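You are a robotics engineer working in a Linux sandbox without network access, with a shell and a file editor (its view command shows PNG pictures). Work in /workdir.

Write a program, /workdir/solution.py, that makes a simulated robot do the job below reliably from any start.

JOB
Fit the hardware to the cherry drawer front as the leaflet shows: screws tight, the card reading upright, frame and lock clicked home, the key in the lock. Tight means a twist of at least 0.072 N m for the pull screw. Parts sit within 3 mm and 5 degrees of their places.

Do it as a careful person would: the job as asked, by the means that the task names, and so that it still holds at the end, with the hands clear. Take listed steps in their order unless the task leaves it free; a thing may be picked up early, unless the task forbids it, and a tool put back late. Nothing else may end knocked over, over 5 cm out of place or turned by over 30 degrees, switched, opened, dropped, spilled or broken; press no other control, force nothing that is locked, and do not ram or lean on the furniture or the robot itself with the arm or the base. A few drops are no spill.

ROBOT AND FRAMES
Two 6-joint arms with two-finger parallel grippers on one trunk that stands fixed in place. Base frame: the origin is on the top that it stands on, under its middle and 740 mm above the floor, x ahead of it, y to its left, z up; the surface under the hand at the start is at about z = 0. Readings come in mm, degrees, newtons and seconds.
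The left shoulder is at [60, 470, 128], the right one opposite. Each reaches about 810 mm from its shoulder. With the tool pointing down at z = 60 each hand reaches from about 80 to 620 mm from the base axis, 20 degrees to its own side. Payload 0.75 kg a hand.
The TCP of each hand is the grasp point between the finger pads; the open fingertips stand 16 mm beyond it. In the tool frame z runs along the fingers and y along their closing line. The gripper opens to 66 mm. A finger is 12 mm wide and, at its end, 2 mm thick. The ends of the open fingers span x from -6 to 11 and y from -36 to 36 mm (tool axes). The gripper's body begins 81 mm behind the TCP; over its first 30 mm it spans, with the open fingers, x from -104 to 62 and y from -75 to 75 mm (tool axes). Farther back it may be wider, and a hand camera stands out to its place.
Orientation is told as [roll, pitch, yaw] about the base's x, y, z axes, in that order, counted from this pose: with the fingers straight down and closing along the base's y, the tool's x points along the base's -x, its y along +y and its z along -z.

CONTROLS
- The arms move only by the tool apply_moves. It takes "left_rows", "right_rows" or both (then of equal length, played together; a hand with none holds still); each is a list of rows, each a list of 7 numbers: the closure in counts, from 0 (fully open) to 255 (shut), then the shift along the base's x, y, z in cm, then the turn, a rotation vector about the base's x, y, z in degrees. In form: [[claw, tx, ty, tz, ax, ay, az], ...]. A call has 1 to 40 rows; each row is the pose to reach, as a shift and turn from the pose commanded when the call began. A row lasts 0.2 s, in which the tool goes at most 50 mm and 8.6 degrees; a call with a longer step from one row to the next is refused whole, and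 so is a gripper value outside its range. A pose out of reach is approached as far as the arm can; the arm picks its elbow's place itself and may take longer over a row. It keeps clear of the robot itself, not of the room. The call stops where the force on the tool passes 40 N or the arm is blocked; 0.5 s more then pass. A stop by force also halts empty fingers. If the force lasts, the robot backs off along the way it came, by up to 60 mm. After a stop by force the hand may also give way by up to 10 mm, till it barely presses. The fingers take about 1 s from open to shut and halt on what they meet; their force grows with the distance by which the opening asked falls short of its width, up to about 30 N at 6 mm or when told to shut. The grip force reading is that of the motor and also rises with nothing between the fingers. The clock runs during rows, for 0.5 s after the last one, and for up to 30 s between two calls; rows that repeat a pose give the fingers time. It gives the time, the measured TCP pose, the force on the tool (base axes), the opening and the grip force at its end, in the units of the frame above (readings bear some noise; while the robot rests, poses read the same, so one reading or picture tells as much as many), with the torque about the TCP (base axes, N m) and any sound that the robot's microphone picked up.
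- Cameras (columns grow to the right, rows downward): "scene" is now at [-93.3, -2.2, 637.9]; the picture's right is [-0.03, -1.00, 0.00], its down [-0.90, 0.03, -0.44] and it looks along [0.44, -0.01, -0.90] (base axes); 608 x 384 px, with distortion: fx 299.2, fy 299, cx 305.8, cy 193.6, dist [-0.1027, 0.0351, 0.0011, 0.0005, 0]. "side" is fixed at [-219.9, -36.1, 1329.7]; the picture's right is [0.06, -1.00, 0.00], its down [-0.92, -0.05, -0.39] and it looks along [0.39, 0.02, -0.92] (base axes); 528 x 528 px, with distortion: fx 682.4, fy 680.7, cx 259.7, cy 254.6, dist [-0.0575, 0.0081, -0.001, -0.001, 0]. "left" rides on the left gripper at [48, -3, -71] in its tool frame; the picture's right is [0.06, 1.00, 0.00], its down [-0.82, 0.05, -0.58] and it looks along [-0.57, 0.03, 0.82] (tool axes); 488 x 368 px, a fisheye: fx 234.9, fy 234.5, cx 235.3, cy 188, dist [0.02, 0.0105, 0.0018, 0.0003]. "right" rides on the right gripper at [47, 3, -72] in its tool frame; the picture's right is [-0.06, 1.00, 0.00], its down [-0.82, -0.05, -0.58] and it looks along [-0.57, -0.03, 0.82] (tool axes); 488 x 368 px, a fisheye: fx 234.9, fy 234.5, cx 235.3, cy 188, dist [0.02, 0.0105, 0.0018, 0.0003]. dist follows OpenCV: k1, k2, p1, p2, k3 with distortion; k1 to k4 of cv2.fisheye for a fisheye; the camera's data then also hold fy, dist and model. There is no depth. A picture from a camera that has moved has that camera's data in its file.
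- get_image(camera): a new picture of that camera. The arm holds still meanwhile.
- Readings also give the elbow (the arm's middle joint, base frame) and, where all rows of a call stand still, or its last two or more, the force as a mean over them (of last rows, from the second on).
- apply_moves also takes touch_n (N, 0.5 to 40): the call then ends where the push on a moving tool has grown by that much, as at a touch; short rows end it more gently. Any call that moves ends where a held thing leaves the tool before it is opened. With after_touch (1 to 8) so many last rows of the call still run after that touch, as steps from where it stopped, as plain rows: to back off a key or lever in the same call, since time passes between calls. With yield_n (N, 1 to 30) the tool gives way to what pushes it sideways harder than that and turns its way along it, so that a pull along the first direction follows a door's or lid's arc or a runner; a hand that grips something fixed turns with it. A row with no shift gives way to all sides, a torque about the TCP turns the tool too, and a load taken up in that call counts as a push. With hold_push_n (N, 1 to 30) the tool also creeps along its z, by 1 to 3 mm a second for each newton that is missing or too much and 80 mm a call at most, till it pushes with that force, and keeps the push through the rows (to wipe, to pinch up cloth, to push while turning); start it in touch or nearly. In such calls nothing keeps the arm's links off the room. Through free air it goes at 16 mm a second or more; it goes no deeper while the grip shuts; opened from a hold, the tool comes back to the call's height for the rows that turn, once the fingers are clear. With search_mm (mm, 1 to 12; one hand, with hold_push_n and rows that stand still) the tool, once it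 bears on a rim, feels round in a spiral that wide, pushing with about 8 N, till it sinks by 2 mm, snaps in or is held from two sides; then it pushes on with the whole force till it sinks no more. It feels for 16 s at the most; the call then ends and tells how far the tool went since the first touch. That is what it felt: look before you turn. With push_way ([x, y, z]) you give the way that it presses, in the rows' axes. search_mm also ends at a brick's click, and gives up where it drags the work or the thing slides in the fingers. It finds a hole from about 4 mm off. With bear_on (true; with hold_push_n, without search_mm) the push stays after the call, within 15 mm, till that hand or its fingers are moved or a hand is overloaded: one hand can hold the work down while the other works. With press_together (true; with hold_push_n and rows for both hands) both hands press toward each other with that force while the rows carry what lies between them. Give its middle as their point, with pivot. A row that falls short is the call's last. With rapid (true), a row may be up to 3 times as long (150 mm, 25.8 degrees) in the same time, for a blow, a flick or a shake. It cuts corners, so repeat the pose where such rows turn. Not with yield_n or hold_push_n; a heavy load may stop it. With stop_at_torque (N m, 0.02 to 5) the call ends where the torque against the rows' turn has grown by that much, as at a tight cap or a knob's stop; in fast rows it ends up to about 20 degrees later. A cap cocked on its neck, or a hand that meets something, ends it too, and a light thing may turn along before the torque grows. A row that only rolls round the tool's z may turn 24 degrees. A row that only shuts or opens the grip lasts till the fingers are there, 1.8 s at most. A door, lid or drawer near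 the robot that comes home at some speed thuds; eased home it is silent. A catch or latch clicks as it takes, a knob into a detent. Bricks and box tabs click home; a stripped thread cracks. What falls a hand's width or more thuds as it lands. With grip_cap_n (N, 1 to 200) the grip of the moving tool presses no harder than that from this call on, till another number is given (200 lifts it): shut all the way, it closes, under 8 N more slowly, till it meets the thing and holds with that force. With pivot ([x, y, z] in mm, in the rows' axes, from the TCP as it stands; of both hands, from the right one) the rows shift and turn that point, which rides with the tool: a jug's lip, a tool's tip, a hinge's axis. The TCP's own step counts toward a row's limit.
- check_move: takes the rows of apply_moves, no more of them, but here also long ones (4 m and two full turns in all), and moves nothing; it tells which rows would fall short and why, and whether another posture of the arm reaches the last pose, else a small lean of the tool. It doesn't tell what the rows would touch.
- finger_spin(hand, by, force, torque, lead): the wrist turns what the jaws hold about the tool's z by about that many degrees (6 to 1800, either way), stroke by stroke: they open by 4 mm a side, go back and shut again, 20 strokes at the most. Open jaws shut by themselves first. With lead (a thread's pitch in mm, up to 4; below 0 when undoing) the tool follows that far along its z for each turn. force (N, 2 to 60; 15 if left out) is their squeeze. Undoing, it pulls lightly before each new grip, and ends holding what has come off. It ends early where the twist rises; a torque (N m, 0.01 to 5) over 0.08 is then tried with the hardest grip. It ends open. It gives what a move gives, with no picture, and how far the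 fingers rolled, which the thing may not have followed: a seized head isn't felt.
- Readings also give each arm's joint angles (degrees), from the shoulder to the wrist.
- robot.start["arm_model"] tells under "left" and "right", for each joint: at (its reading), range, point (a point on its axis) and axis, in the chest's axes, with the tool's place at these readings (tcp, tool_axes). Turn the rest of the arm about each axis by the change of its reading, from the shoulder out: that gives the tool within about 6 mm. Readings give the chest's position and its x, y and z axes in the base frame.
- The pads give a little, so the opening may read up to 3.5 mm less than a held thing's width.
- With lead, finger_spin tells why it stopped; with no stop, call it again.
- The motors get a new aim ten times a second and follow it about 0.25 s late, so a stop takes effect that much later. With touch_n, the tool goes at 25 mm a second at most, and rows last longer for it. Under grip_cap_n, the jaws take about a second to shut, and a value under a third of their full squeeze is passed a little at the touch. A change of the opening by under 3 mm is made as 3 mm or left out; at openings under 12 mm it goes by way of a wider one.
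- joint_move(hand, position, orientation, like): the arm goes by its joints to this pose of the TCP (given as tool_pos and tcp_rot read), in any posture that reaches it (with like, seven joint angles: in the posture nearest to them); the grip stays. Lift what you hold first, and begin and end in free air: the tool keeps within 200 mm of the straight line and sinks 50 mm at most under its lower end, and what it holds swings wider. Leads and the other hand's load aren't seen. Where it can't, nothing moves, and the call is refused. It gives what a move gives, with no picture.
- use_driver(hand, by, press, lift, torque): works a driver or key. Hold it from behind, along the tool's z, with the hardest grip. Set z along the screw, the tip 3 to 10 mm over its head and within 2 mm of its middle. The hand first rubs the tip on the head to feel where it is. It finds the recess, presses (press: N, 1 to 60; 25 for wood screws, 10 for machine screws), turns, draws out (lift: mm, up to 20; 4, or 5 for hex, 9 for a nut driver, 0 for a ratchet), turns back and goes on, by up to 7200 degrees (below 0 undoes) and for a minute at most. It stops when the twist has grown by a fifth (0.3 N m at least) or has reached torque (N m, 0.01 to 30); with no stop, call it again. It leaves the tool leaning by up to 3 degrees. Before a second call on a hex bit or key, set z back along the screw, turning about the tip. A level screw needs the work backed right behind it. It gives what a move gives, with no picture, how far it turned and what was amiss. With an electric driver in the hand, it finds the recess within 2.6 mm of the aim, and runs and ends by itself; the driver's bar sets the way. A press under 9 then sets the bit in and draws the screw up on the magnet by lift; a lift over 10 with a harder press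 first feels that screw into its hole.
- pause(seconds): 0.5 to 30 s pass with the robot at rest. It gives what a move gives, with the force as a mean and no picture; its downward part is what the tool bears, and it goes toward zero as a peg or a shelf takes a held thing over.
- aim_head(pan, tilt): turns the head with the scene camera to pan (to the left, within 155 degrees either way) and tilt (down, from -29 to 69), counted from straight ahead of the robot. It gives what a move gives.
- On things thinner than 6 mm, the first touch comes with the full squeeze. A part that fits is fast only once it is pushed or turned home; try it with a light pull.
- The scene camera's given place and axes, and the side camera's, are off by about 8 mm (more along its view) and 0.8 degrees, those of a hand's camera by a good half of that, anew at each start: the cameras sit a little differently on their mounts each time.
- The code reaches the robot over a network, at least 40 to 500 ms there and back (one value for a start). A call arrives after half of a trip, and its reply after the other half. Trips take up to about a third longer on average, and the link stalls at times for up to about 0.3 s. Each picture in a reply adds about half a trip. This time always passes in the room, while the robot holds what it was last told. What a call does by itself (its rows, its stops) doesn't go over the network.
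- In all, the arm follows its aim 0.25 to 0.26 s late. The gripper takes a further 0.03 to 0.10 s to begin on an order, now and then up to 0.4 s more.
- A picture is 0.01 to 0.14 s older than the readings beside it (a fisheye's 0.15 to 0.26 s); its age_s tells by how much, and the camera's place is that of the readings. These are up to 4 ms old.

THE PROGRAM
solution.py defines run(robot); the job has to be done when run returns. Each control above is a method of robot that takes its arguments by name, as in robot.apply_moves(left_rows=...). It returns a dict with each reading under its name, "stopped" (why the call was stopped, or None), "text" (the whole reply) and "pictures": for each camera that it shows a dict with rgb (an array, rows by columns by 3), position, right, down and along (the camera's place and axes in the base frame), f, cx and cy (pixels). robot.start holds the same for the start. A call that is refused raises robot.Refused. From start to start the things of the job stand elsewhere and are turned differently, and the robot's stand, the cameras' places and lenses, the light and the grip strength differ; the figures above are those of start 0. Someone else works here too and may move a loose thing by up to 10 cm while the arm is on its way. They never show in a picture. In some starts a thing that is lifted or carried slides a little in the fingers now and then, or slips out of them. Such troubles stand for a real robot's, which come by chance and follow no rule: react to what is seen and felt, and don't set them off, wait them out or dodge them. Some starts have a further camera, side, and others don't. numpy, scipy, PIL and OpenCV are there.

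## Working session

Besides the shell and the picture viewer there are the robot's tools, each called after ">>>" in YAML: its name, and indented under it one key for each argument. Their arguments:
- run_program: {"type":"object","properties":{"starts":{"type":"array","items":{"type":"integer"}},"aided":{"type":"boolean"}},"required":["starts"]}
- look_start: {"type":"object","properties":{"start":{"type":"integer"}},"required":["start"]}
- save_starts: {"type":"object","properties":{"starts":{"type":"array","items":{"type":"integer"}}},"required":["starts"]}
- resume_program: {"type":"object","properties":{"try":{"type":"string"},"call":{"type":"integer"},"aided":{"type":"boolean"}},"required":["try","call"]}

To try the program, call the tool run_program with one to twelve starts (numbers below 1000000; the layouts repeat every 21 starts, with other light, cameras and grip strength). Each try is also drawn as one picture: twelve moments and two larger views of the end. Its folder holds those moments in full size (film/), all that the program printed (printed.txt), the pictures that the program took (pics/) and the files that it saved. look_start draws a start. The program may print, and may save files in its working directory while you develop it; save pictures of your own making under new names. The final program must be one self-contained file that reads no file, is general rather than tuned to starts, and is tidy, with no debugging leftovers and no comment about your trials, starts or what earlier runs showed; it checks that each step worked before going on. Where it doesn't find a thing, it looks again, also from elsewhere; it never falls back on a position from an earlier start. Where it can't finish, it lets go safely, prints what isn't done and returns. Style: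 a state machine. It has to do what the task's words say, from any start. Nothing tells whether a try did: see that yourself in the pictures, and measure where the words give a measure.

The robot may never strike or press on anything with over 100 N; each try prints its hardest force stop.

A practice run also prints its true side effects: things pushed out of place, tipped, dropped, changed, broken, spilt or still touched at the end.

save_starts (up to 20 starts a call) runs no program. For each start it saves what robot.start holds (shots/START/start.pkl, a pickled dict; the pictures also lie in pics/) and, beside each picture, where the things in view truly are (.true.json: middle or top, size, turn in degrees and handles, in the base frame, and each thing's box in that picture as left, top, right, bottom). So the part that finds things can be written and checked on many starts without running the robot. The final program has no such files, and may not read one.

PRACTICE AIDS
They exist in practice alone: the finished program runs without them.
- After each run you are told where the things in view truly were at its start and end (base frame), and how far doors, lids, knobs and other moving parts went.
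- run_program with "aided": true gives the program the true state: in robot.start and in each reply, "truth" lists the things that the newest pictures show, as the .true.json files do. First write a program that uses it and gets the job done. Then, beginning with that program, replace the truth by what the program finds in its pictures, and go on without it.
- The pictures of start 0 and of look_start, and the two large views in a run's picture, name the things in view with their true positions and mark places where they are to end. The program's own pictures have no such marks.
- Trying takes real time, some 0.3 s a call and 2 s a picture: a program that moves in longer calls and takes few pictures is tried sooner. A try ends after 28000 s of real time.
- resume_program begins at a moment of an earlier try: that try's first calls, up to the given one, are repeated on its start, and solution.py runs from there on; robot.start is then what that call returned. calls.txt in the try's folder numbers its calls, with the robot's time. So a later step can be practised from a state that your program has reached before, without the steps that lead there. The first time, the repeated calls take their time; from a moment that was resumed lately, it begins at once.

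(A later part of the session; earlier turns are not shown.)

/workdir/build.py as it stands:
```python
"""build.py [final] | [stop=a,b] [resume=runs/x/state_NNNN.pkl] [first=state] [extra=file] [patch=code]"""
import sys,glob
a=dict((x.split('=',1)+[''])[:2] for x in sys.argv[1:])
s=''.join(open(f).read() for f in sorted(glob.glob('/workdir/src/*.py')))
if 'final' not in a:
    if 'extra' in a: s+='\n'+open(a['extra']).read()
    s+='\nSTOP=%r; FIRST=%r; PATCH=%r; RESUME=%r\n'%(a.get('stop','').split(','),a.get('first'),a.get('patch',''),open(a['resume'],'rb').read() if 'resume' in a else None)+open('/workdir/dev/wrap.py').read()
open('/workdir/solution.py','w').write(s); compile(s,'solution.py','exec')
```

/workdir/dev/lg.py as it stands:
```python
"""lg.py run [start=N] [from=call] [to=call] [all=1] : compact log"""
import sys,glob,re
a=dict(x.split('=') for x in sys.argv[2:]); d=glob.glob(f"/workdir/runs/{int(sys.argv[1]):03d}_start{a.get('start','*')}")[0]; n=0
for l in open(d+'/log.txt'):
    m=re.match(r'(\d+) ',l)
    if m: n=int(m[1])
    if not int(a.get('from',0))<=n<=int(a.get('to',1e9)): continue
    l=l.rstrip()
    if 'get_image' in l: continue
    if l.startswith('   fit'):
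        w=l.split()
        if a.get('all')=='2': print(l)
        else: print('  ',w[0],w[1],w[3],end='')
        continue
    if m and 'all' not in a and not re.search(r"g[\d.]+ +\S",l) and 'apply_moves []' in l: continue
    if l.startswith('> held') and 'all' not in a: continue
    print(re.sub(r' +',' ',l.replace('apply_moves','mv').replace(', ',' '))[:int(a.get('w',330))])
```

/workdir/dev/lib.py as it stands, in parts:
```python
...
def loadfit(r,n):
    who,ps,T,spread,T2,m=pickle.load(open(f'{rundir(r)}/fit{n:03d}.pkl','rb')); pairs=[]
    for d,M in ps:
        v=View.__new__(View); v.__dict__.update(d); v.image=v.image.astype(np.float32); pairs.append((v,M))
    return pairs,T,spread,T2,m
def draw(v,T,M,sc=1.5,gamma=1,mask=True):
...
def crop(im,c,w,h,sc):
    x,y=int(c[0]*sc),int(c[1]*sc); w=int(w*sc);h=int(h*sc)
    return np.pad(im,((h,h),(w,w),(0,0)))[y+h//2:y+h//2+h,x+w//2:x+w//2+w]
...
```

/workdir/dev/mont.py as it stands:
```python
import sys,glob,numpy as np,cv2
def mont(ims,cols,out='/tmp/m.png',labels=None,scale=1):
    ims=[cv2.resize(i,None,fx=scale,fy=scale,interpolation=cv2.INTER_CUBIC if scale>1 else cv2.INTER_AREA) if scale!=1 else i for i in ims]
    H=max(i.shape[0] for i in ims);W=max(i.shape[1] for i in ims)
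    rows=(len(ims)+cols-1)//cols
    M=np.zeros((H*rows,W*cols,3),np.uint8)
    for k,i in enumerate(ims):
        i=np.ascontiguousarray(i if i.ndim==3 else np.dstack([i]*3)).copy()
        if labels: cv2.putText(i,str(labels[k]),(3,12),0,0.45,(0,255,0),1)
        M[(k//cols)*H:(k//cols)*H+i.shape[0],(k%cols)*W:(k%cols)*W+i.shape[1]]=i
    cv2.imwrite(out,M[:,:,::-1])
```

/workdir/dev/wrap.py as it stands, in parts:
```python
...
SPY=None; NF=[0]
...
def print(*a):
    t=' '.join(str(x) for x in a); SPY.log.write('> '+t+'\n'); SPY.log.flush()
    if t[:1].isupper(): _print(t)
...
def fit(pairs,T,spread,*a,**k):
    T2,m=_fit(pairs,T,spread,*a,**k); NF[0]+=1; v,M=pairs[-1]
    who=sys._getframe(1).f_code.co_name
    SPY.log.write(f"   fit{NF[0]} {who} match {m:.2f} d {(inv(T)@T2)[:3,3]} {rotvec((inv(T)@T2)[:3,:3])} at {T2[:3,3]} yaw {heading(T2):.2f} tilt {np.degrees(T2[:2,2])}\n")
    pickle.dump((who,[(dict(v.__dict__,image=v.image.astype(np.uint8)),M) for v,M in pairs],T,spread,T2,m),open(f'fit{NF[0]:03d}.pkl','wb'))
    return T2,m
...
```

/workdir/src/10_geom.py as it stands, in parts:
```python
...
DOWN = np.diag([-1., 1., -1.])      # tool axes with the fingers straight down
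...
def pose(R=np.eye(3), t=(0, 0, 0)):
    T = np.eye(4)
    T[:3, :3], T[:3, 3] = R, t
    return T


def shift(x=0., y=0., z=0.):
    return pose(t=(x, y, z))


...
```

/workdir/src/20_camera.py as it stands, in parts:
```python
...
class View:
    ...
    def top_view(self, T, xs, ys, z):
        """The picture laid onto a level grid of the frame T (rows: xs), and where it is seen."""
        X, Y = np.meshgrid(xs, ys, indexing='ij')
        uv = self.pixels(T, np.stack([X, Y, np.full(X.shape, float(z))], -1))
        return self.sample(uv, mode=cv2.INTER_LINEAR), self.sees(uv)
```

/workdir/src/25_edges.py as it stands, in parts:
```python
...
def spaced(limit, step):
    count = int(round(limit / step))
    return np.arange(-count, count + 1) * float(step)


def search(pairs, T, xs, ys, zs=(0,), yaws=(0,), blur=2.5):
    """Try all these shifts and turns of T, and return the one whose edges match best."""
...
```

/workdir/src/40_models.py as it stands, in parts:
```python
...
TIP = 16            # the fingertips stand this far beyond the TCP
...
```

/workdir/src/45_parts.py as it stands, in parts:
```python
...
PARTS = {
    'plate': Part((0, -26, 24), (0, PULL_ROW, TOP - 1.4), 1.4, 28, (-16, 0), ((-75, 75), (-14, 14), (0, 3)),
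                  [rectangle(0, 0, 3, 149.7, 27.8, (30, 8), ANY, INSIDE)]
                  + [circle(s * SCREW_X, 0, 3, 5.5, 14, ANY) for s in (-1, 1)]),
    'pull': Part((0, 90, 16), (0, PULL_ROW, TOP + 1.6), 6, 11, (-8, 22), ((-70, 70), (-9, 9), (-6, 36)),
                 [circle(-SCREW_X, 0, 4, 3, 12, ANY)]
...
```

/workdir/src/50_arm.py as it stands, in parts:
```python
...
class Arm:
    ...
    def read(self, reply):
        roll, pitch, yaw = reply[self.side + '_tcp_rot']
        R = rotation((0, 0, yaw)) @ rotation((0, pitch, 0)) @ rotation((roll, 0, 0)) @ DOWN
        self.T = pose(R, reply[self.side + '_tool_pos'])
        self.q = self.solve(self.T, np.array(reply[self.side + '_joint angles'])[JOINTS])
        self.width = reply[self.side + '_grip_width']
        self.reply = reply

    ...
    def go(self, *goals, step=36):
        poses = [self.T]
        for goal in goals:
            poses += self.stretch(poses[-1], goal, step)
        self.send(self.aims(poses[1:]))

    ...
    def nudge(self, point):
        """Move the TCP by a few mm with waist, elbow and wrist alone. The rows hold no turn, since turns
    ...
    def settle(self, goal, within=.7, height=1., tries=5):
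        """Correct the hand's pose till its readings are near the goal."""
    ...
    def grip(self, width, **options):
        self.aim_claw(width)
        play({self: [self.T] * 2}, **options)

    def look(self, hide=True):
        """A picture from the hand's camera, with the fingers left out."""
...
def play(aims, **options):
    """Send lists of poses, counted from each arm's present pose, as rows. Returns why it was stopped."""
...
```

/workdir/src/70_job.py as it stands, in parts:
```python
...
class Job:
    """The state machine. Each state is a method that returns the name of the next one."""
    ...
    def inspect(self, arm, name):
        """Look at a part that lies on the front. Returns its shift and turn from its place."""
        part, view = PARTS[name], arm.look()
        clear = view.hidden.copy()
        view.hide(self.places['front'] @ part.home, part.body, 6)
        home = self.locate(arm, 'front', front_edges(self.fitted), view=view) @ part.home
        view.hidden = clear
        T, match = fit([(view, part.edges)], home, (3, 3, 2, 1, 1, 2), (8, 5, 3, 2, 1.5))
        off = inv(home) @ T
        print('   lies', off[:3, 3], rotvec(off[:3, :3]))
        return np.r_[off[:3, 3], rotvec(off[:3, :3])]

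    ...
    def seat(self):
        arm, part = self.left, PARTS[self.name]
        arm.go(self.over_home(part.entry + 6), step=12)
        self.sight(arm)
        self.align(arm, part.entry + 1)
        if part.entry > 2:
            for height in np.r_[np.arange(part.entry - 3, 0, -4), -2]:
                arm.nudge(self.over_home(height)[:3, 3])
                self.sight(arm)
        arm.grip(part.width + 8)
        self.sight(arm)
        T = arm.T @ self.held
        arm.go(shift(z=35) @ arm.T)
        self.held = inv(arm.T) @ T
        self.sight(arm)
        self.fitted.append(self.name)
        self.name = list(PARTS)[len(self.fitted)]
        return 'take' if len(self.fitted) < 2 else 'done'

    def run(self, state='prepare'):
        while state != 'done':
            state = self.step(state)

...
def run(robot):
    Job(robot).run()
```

>>> resume_program:
  try: "014_start0"
  call: 25

```text
start 0: the program ran to its end; ended at 212 s after 125 calls; force stops 0; side effects: none; picture: runs/027_start0/film.png
truly, at the start (base frame, mm): cherry drawer front middle [232.0, -15.0, 10.0], turned -83.0 degrees; pull backplate middle [387.0, 289.0, 26.0], turned -88.0 degrees; drawer pull middle [503.0, 293.0, 31.0], turned -88.0 degrees; label card middle [183.0, -358.0, 31.0], turned -52.0 degrees; lock ring middle [328.0, 288.0, 26.0], turned -88.0 degrees; drawer key middle [331.0, 228.0, 25.0], turned -88.0 degrees; pull screw middle [234.0, -257.0, 32.0], turned -78.0 degrees; pull screw middle [273.0, -249.0, 32.0], turned -78.0 degrees; card frame middle [448.0, 291.0, 16.0], turned -88.0 degrees; drawer lock middle [326.0, 348.0, 16.0], turned -88.0 degrees; hardware board middle [413.0, 290.0, 14.0], turned -88.0 degrees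; electric cross screwdriver middle [382.0, -285.0, 159.0], turned -99.0 degrees; way bar (green end pushed in: it drives in; red: o middle [377.0, -284.0, 108.0], slid to 5.0 (shut -5.0, open 5.0); electric cross screwdriver shaft middle [383.0, -285.0, 55.0], turned to -0.0 degrees (shut 0.0, open 360.0); screw block middle [253.0, -253.0, 15.0], turned -78.0 degrees; cross screwdriver middle [370.0, -367.0, 101.0], turned -99.0 degrees
truly, at the end (base frame, mm): cherry drawer front middle [253.0, 3.0, 10.0], turned -5.0 degrees; pull backplate middle [387.0, 289.0, 26.0], turned -88.0 degrees; drawer pull middle [503.0, 293.0, 31.0], turned -88.0 degrees; label card middle [183.0, -358.0, 31.0], turned -52.0 degrees; lock ring middle [328.0, 288.0, 26.0], turned -88.0 degrees; drawer key middle [331.0, 228.0, 25.0], turned -88.0 degrees; pull screw middle [234.0, -257.0, 32.0], turned -78.0 degrees; pull screw middle [273.0, -249.0, 32.0], turned -78.0 degrees; card frame middle [448.0, 291.0, 16.0], turned -88.0 degrees; drawer lock middle [326.0, 348.0, 16.0], turned -88.0 degrees; cross screwdriver middle [370.0, -367.0, 101.0], turned -99.0 degrees; electric cross screwdriver middle [382.0, -285.0, 159.0], turned -99.0 degrees; hardware board middle [413.0, 290.0, 14.0], turned -88.0 degrees; way bar (green end pushed in: it drives in; red: o middle [377.0, -284.0, 108.0], slid to 5.0 (shut -5.0, open 5.0); screw block middle [253.0, -253.0, 15.0], turned -78.0 degrees; card rest middle [183.0, -358.0, 15.0], turned -52.0 degrees
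truly, parts that move: way bar (green end pushed in: it drives in; red: o slides from -5 (shut) to 5 (open) mm: 5 at the start, 5 to 5 on the way, 5 at the end; electric cross screwdriver shaft turns from 0 (shut) to 360 (open) degrees: -0 at the start, -0 to -0 on the way, -0 at the end
```

```bash
cd /workdir && grep "^>" runs/027_start0/log.txt
```

```text
> -69 -34 tip [-69.65 -34.72  17.75] read 35.49
> -60 -43 tip [-59.14 -44.15  17.4 ] read 35.33
> -48 -34 tip [-47.78 -35.15  17.34] read 35.15
> -38 -34 tip [-37.66 -34.57  17.48] read 35.45
> -15 -45.5 tip [-14.03 -45.94  17.64] read 35.43
> 0 -22.5 tip [  0.37 -22.08  17.32] read 35.23
> 48 -34 tip [ 48.31 -33.7   17.46] read 35.11
> 60 -25 tip [ 60.34 -25.64  17.36] read 35.04
> 69 -34 tip [ 69.43 -34.86  17.39] read 34.95
> 0 32 tip [-0.33 32.63 16.43] read 33.73
> 30 40 tip [30.61 40.42 16.42] read 33.56
```

```bash
cd /workdir && grep -n "lies\|fit.*locate" runs/026_start0/log.txt | grep -B1 "5.73\|-0.17  0.02" | cut -c1-120; python3 - <<'E'
import sys; sys.path.insert(0,'/workdir/dev')
from lib import *
ims=[]
for n in (9,31):
    pairs,T,sp,T2,m=loadfit(26,n); v,M=pairs[-1]
    ims.append(crop(draw(v,T2,None,6,mask=False),(240,70),130,140,6))
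mont(ims,3)
E
```

```text
33:   fit9 locate match 1.00 d [0.16 0.14 0.08] [0.   0.02 0.01] at [255.85   1.88   2.15] yaw -2.92 tilt [-0.62 -0.14]
35:>    lies [-0.17  0.02  0.31] [-0.01 -0.57  0.05]
--
94:   fit31 locate match 1.00 d [0.2  0.02 0.04] [-0.   -0.01 -0.  ] at [256.19   1.58   1.95] yaw -2.92 tilt [-0.58 -0.
96:>    lies [ 5.73 -0.02  0.48] [ 0.1  -0.42  0.08]
```

View /tmp/m.png

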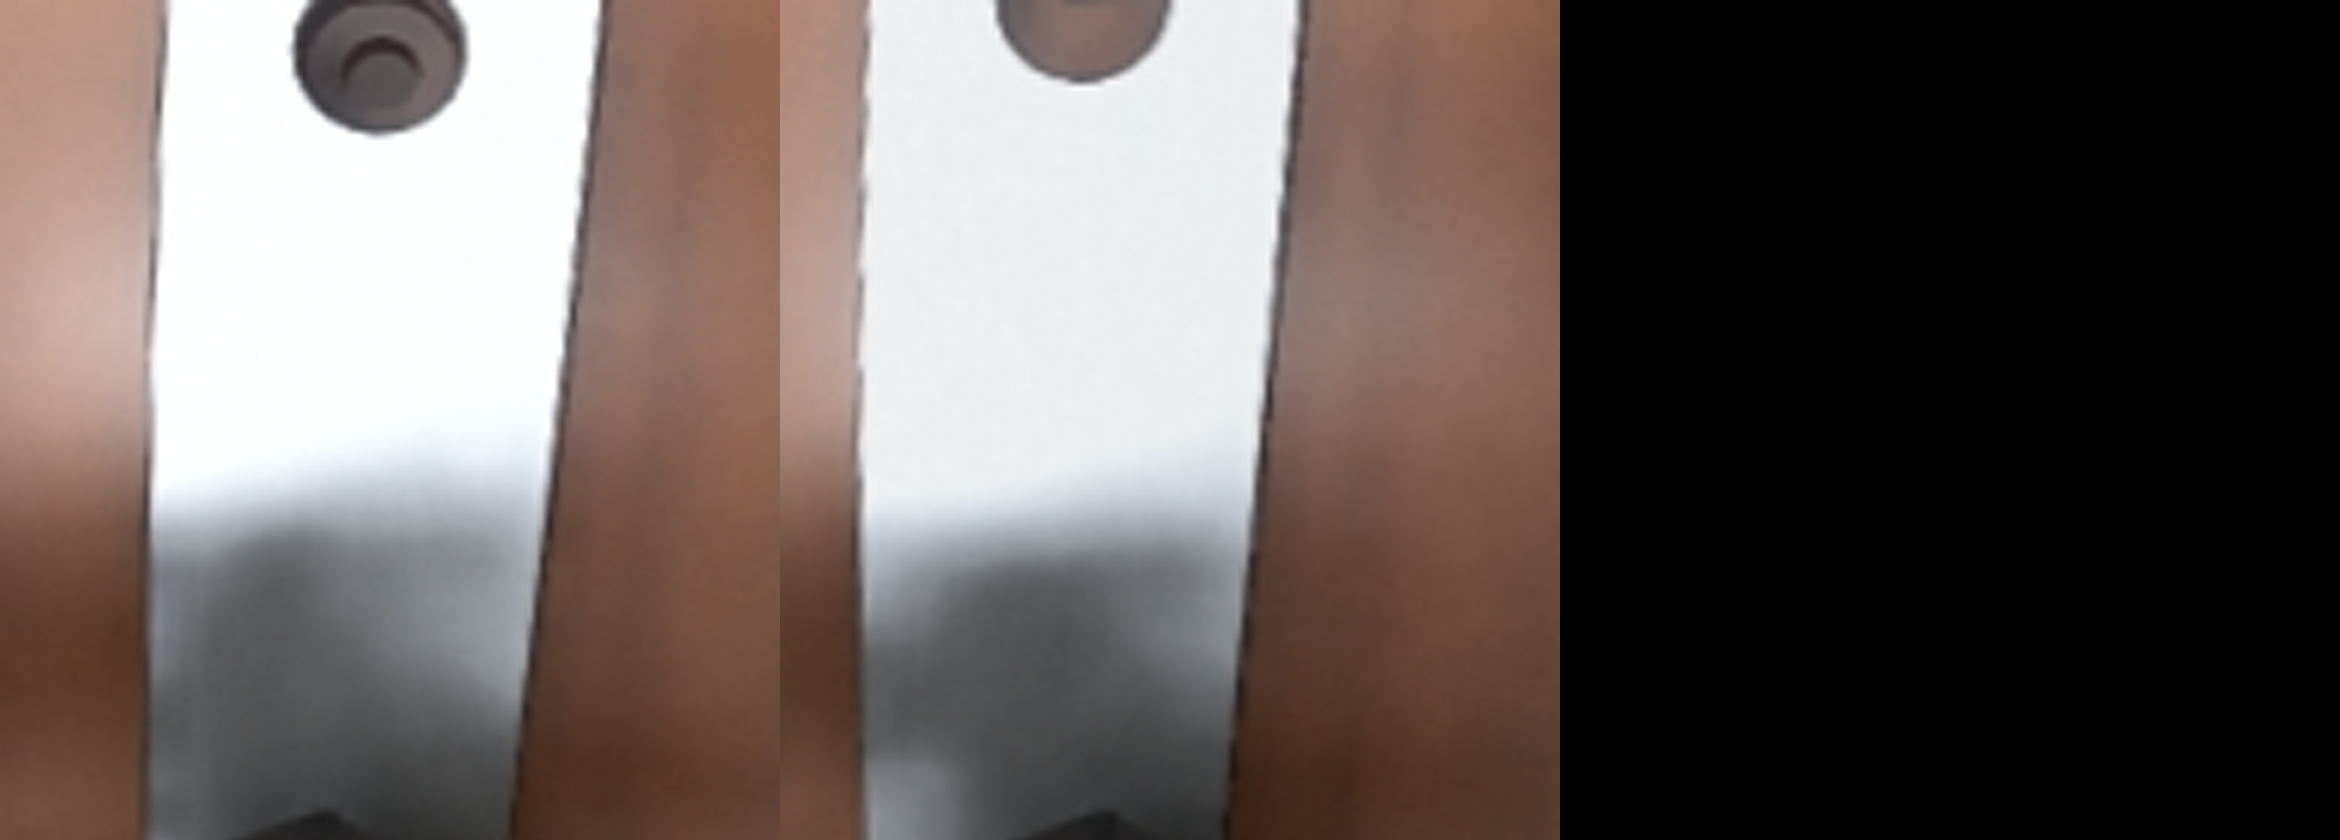

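```bash
cd /workdir && python3 - <<'E'
import sys; sys.path.insert(0,'/workdir/dev')
from lib import *
ims=[]
for r,n in((23,1),(23,2),(23,3),(22,23),(21,14),(26,9)):
    pairs,T,sp,T2,m=loadfit(r,n); v=pairs[-1][0]; v.hidden[3:-3,3:-3]=0
    T2,m=fit([(pairs[-1][0],pairs[-1][1])],T2,(1,1,1,.3,.3,.3)) if 0 else (T2,0)
    im,_=v.top_view(T2,np.arange(-80,80,.1),np.arange(-52,-16,.1),22)
    im=np.clip(im,0,255).astype(np.uint8).transpose(1,0,2)[::-1].copy()
    for y in(40,320): im[y,::8]=(0,255,0)
    for x in(50,1550): im[::8,x]=(0,255,0)
    ims.append(np.vstack([im[15:75],im[160:200]//2,im[285:345]])); print((inv(T2)@v.T)[:3,3])
mont(ims,1)
E
```

```text
[-78.43   6.49 181.03]
[-35.99  39.56 177.44]
[ 41.5   41.65 179.04]
[-60.   -32.45 172.36]
[-60.94 -38.24 147.97]
[-47.2  -31.12 121.43]
```

View /tmp/m.png

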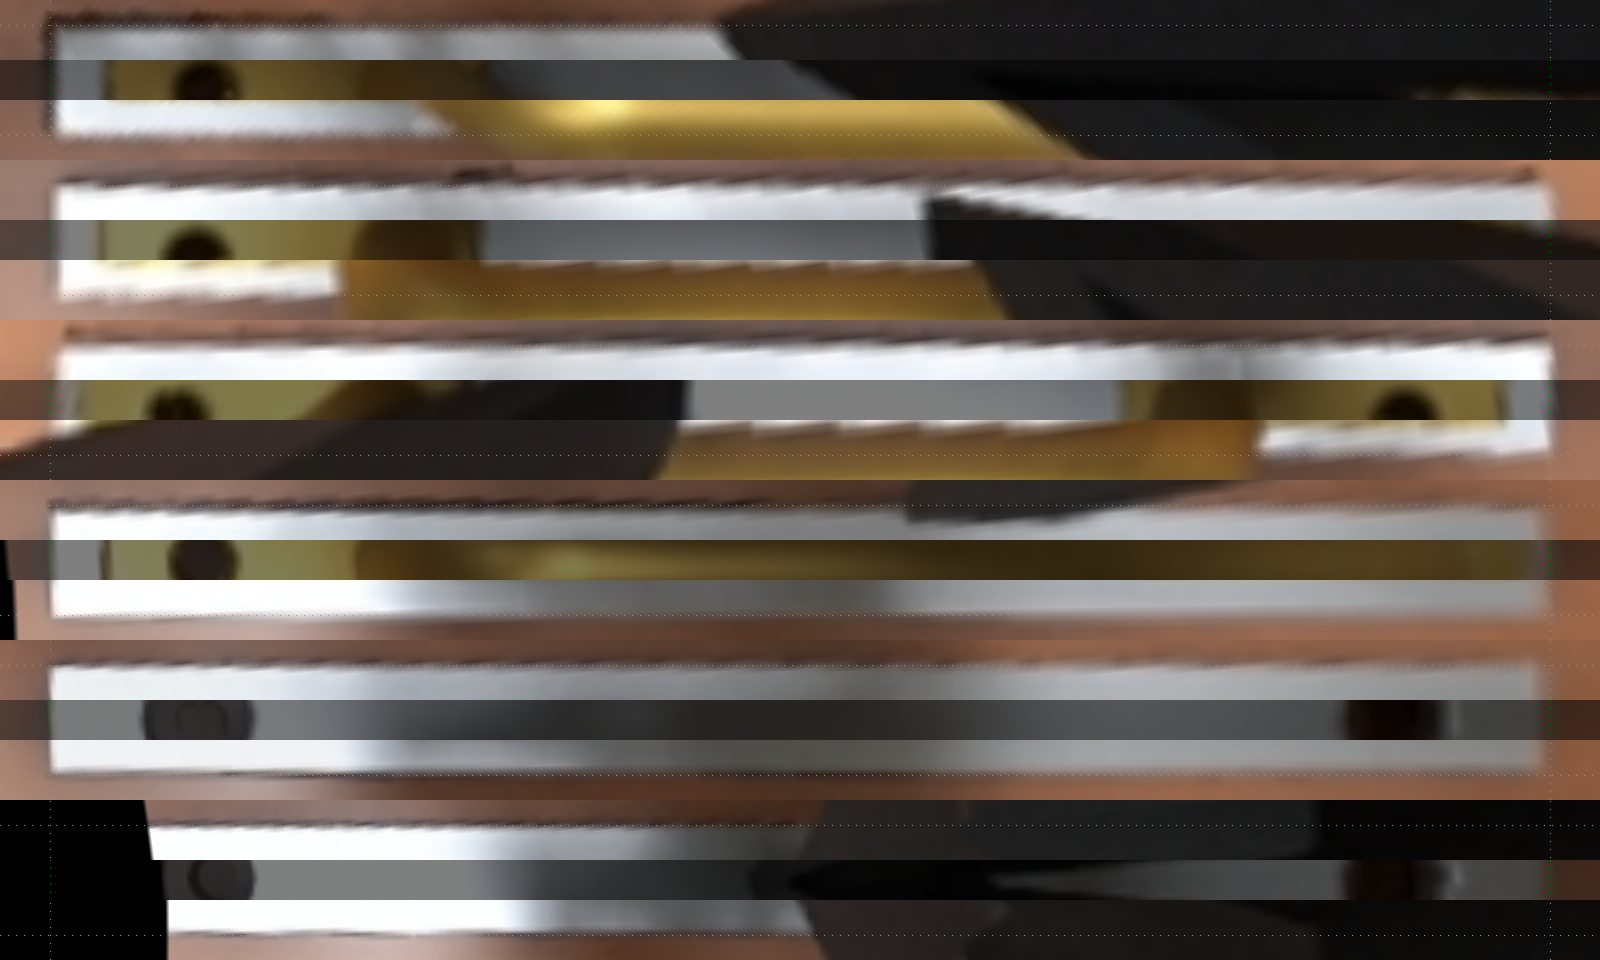

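```bash
cd /workdir && cat > /tmp/x.py <<'E'
def probe(j):
    a=j.left; P=PARTS['plate']; r=j.robot
    a.claw=255
    G=lambda z:j.places['front']@P.home@pose(DOWN,(0,0,z+TIP))
    def rep():
        j.inspect(a,'plate'); t=SPY.truth.get('pull backplate'); print(t['centre'],t['tilt'],t['foot_top_z'],a.T[2,3].round(1))
    a.go(G(16)); rep(); a.go(G(9)); a.settle(G(5),.5,1); a.nudge(G(1)[:3,3]); rep()
    for f in(10,20,30): play({a:[a.T]*10},hold_push_n=f); rep()
    a.go(G(12)); rep(); a.settle(G(5),.5,1)
    play({a:[a.T]*4},hold_push_n=10,search_mm=3); rep()
    a.go(G(22)); rep()
    return 'done'
Job.probe=probe
E
python3 build.py resume=runs/021_start0/state_0068.pkl first=probe extra=/tmp/x.py "patch=j.fitted=[]"
```

```text
(no output)
```

>>> resume_program:
  try: "021_start0"
  call: 68
  aided: true

```text
start 0: the program crashed; ended at 137 s after 18 calls; force stops 1, the hardest at 41 N; side effects: hw plate is still touched; picture: runs/028_start0/film.png
truly, at the start (base frame, mm): cherry drawer front middle [232.0, -15.0, 10.0], turned -83.0 degrees; pull backplate middle [387.0, 289.0, 26.0], turned -88.0 degrees; drawer pull middle [503.0, 293.0, 31.0], turned -88.0 degrees; label card middle [183.0, -358.0, 31.0], turned -52.0 degrees; lock ring middle [328.0, 288.0, 26.0], turned -88.0 degrees; drawer key middle [331.0, 228.0, 25.0], turned -88.0 degrees; pull screw middle [234.0, -257.0, 32.0], turned -78.0 degrees; pull screw middle [273.0, -249.0, 32.0], turned -78.0 degrees; card frame middle [448.0, 291.0, 16.0], turned -88.0 degrees; drawer lock middle [326.0, 348.0, 16.0], turned -88.0 degrees; hardware board middle [413.0, 290.0, 14.0], turned -88.0 degrees; electric cross screwdriver middle [382.0, -285.0, 159.0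], turned -99.0 degrees; way bar (green end pushed in: it drives in; red: o middle [377.0, -284.0, 108.0], slid to 5.0 (shut -5.0, open 5.0); electric cross screwdriver shaft middle [383.0, -285.0, 55.0], turned to -0.0 degrees (shut 0.0, open 360.0); screw block middle [253.0, -253.0, 15.0], turned -78.0 degrees; cross screwdriver middle [370.0, -367.0, 101.0], turned -99.0 degrees
truly, at the end (base frame, mm): cherry drawer front middle [253.0, 3.0, 10.0], turned -5.0 degrees; pull backplate middle [250.0, -32.0, 21.0], turned -5.0 degrees; drawer pull middle [503.0, 293.0, 31.0], turned -88.0 degrees; label card middle [183.0, -358.0, 31.0], turned -52.0 degrees; lock ring middle [328.0, 288.0, 26.0], turned -88.0 degrees; drawer key middle [331.0, 228.0, 25.0], turned -88.0 degrees; pull screw middle [234.0, -257.0, 32.0], turned -78.0 degrees; pull screw middle [273.0, -249.0, 32.0], turned -78.0 degrees; card frame middle [448.0, 291.0, 16.0], turned -88.0 degrees; drawer lock middle [326.0, 348.0, 16.0], turned -88.0 degrees; screw block middle [253.0, -253.0, 15.0], turned -78.0 degrees; cross screwdriver middle [370.0, -367.0, 101.0], turned -99.0 degrees; electric cross screwdriver middle [382.0, -285.0, 159.0], turned -99.0 degrees; way bar (green end pushed in: it drives in; red: o middle [377.0, -284.0, 108.0], slid to 5.0 (shut -5.0, open 5.0); card rest middle [183.0, -358.0, 15.0], turned -52.0 degrees; tool block middle [376.0, -327.0, 35.0], turned -99.0 degrees
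truly, parts that move: way bar (green end pushed in: it drives in; red: o slides from -5 (shut) to 5 (open) mm: 5 at the start, 5 to 5 on the way, 5 at the end; electric cross screwdriver shaft turns from 0 (shut) to 360 (open) degrees: -0 at the start, -0 to -0 on the way, -0 at the end
Traceback (most recent call last):
  File "solution.py", line 906, in run
    j.run(FIRST or state)
    ~~~~~^^^^^^^^^^^^^^^^
  File "solution.py", line 831, in run
    state = self.step(state)
  File "solution.py", line 892, in _st
    return _step(j,state)
  File "solution.py", line 834, in step
    return getattr(self, state)()
           ~~~~~~~~~~~~~~~~~~~~^^
  File "solution.py", line 848, in probe
    a.go(G(12)); rep(); a.settle(G(5),.5,1)
    ~~~~^^^^^^^
  File "solution.py", line 497, in go
    self.send(self.aims(poses[1:]))
    ~~~~~~~~~^^^^^^^^^^^^^^^^^^^^^^
  File "solution.py", line 501, in send
    raise Trouble(f'the {self.side} arm was stopped: {self.reply["stopped"]}')
<run_path>.Trouble: the left arm was stopped: stopped in row 3 (left hand): the force on the tool passed its limit at 41 N (the readings are from after the stop); the commanded pose is now the measured one
```

```bash
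cd /workdir && python3 dev/lg.py 28 w=500 | sed 's/fit[0-9]* [a-z]* [0-9.]*//g'
```

```text
69 117.1 pause [('seconds' 0.5)]
70 118.2 pause [('seconds' 0.5)]
=== probe after call 70 t=118.2
      > lies [-0.41 -0.02 0.41] [-0.02 -0.43 0. ]
> [250.0 -31.0 21.0] 0 [19.0 22.0] 51.8
      > lies [-0.26 0.01 0.38] [ 0.01 -0.44 0.01]
> [250.0 -31.0 21.0] 0 [19.0 22.0] 39.6
80 130.6 mv [('hold_push_n' 10)] l [253.8 -32.9 39.4] [-0.2 -0.5 -2.5] F[2.3 -7.4 13.1] w0.0 g22.5
      > lies [ 0.06 -0.51 0.58] [ 0. -0.28 0.08]
> [250.0 -32.0 21.0] 0 [19.0 22.0] 39.4
82 133.3 mv [('hold_push_n' 20)] l [253.7 -32.8 39.4] [-0.8 -0.8 -2.6] F[-0.6 0.2 24.3] w0.0 g22.9
      > lies [ 0.13 -0.54 0.47] [-0.01 -0.48 0.08]
> [250.0 -32.0 21.0] 0 [19.0 22.0] 39.7
84 136.1 mv [('hold_push_n' 30)] l [253.7 -32.8 39.4] [-1.2 -1.0 -2.7] F[-2.6 5.5 34.8] w0.0 g22.3
      > lies [ 0.23 -0.49 0.52] [ 0.02 -0.44 0.17]
> [250.0 -32.0 21.0] 0 [19.0 22.0] 39.7
86 137.2 mv [] l [254.0 -33.4 39.7] [-0.9 -1.2 -2.8] F[7.0 -16.7 5.4] w0.7 g0.1 stopped in row 3 (left hand): the force on the tool passed its limit at 41 N (the readings are from after the stop); the commanded pose is now the measured one ['stops so far: 1 the hardest at 41 N' 'stopped in row 3 (left hand): the force on the tool passed its limit at 41 N (the readings are from after the stop); the commanded pose is now the measured one']
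```

```bash
cd /workdir
python3 - <<'E'
p='src/70_job.py'; s=open(p).read()
a=s.index("        arm.grip(part.width + 8)"); b=s.index("    def run(self, state")
s=s[:a]+'''        arm.grip(part.width + 8)
        self.inspect(arm, self.name)
        arm.go(shift(z=35) @ arm.T)
        self.inspect(arm, self.name)
        self.fitted.append(self.name)
        return 'next'

'''+s[b:]
s=s.replace("""        T, match = fit([(view, part.edges)], home, (3, 3, 2, 1, 1, 2), (8, 5, 3, 2, 1.5))
""","""        T = search([(view, part.edges)], home, spaced(8, 1), spaced(8, 1), blur=1.5)
        T, match = fit([(view, part.edges)], T, (2, 2, 2, 1, 1, 2))
""")
open(p,'w').write(s)
E
cat > /tmp/x.py <<'E'
def nxt(j):
    j.left.look(); t=SPY.truth.get({'ring':'lock ring','lock':'drawer lock','frame':'card frame'}[j.name]); print(t['centre'],t['tilt'],t['foot_top_z'])
    j.name={'ring':'lock','lock':'frame','frame':None}[j.name]
    return 'take' if j.name else 'done'
Job.next=nxt
E
python3 build.py resume=runs/021_start0/state_0068.pkl first=take extra=/tmp/x.py "patch=j.name='ring'"
```

```text
(no output)
```

>>> resume_program:
  try: "021_start0"
  call: 68
  aided: true

```text
start 0: the program crashed; ended at 178 s after 51 calls; force stops 1, the hardest at 40 N; side effects: hw front is still touched; hw ring is still touched; picture: runs/029_start0/film.png
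truly, at the start (base frame, mm): cherry drawer front middle [232.0, -15.0, 10.0], turned -83.0 degrees; pull backplate middle [387.0, 289.0, 26.0], turned -88.0 degrees; drawer pull middle [503.0, 293.0, 31.0], turned -88.0 degrees; label card middle [183.0, -358.0, 31.0], turned -52.0 degrees; lock ring middle [328.0, 288.0, 26.0], turned -88.0 degrees; drawer key middle [331.0, 228.0, 25.0], turned -88.0 degrees; pull screw middle [234.0, -257.0, 32.0], turned -78.0 degrees; pull screw middle [273.0, -249.0, 32.0], turned -78.0 degrees; card frame middle [448.0, 291.0, 16.0], turned -88.0 degrees; drawer lock middle [326.0, 348.0, 16.0], turned -88.0 degrees; hardware board middle [413.0, 290.0, 14.0], turned -88.0 degrees; electric cross screwdriver middle [382.0, -285.0, 159.0], turned -99.0 degrees; way bar (green end pushed in: it drives in; red: o middle [377.0, -284.0, 108.0], slid to 5.0 (shut -5.0, open 5.0); electric cross screwdriver shaft middle [383.0, -285.0, 55.0], turned to -0.0 degrees (shut 0.0, open 360.0); screw block middle [253.0, -253.0, 15.0], turned -78.0 degrees; cross screwdriver middle [370.0, -367.0, 101.0], turned -99.0 degrees
truly, at the end (base frame, mm): cherry drawer front middle [253.0, 3.0, 10.0], turned -5.0 degrees; pull backplate middle [250.0, -31.0, 21.0], turned -5.0 degrees; drawer pull middle [503.0, 293.0, 31.0], turned -88.0 degrees; label card middle [183.0, -358.0, 31.0], turned -52.0 degrees; lock ring middle [374.0, 23.0, 22.0], turned -5.0 degrees; drawer key middle [330.0, 228.0, 25.0], turned -88.0 degrees; pull screw middle [234.0, -257.0, 32.0], turned -78.0 degrees; pull screw middle [273.0, -249.0, 32.0], turned -78.0 degrees; card frame middle [448.0, 291.0, 16.0], turned -88.0 degrees; drawer lock middle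 [326.0, 348.0, 16.0], turned -88.0 degrees; cross screwdriver middle [370.0, -367.0, 101.0], turned -99.0 degrees; electric cross screwdriver middle [382.0, -285.0, 159.0], turned -99.0 degrees; hardware board middle [413.0, 290.0, 14.0], turned -88.0 degrees; way bar (green end pushed in: it drives in; red: o middle [377.0, -284.0, 108.0], slid to 5.0 (shut -5.0, open 5.0); screw block middle [253.0, -253.0, 15.0], turned -78.0 degrees; drawer front leaflet middle [682.0, 98.0, 133.0], turned -86.0 degrees
truly, parts that move: way bar (green end pushed in: it drives in; red: o slides from -5 (shut) to 5 (open) mm: 5 at the start, 5 to 5 on the way, 5 at the end; electric cross screwdriver shaft turns from 0 (shut) to 360 (open) degrees: -0 at the start, -0 to -0 on the way, -0 at the end
Traceback (most recent call last):
  File "solution.py", line 896, in run
    j.run(FIRST or state)
    ~~~~~^^^^^^^^^^^^^^^^
  File "solution.py", line 829, in run
    state = self.step(state)
  File "solution.py", line 882, in _st
    return _step(j,state)
  File "solution.py", line 832, in step
    return getattr(self, state)()
           ~~~~~~~~~~~~~~~~~~~~^^
  File "solution.py", line 815, in seat
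    self.align(arm, part.entry + 1)
    ~~~~~~~~~~^^^^^^^^^^^^^^^^^^^^^
  File "solution.py", line 809, in align
    arm.go(self.over_home(height + 3), step=12)
    ~~~~~~^^^^^^^^^^^^^^^^^^^^^^^^^^^^^^^^^^^^^
  File "solution.py", line 497, in go
    self.send(self.aims(poses[1:]))
    ~~~~~~~~~^^^^^^^^^^^^^^^^^^^^^^
  File "solution.py", line 501, in send
    raise Trouble(f'the {self.side} arm was stopped: {self.reply["stopped"]}')
<run_path>.Trouble: the left arm was stopped: stopped in row 3 (left hand): the force on the tool passed its limit at 40 N (the readings are from after the stop); the commanded pose is now the measured one
```

```bash
cd /workdir && python3 dev/lg.py 29 w=300
```

```text
69 117.1 pause [('seconds' 0.5)]
70 118.2 pause [('seconds' 0.5)]
=== take after call 70 t=118.2
   fit1 locate 0.98   fit2 locate 0.88   fit3 locate 0.90   fit4 take 0.78> grasp [-0.09 -0.28 15.62] [ 0.48 -0.59 0.3 ]
   fit5 feel 0.79=== carry after call 85 t=139.8
   fit6 feel 0.88   fit7 locate 0.96> off [-1.91 3.54 86.38] [ 2.29 0.2 -0.46]
   fit8 feel 0.88   fit9 locate 1.00> off [ 0.2 1.85 26.47] [ 0.73 -0.16 0.33]
=== seat after call 89 t=146.7
   fit10 feel 0.88   fit11 locate 1.00> off [-1.19 1.74 9.57] [-0.11 0.15 -0.25]
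   fit12 feel 0.83   fit13 locate 1.00> off [ 0.95 -1.21 2.76] [ 0.3 -0.16 0.4 ]
   fit14 feel 0.96   fit15 locate 1.00> off [-1.14 -0.37 3.58] [-0.27 -0.74 -0.38]
   fit16 feel 0.58   fit17 locate 1.00> off [-0.5 -1.16 4.24] [-0.2 -0.83 0.01]
   fit18 feel 0.62   fit19 locate 1.00> off [-0.82 -1.01 4.78] [-0.63 -0.57 -0.02]
   fit20 feel 0.71   fit21 locate 1.00> off [-1.76 -0.36 5.88] [-0.44 -0.6 -0.37]
   fit22 feel 0.70   fit23 locate 1.00> off [-2. -0.51 6.81] [-0.47 -0.85 -0.41]
119 177.8 mv [] l [376.8 22.0 36.0] [0.1 1.6 -2.9] F[14.8 -19.9 5.7] w28.9 g29.7 stopped in row 3 (left hand): the force on the tool passed its limit at 40 N (the readings are from after the stop); the commanded pose is now the measured one ['stops so far: 1 the hardest at 40 N' 'stopped in row 3 (l
```

```bash
cd /workdir; ls; wc -l src/*.py dev/*.py
```

```text
build.py
dev
pics
runs
shots
solution.py
src
start0
   62 src/10_geom.py
   61 src/20_camera.py
  115 src/25_edges.py
   74 src/30_survey.py
   44 src/40_models.py
   38 src/45_parts.py
  186 src/50_arm.py
   49 src/60_turn.py
  207 src/70_job.py
   32 dev/base0.py
   27 dev/fr.py
   25 dev/fr2.py
    7 dev/fr3.py
    7 dev/fr4.py
   18 dev/g1.py
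   49 dev/g2.py
   12 dev/g3.py
   38 dev/g4.py
   16 dev/kin.py
   35 dev/lay.py
   17 dev/lg.py
   41 dev/lib.py
   11 dev/mont.py
   16 dev/plot.py
    9 dev/show.py
  135 dev/vis0.py
   54 dev/wrap.py
 1385 total
```

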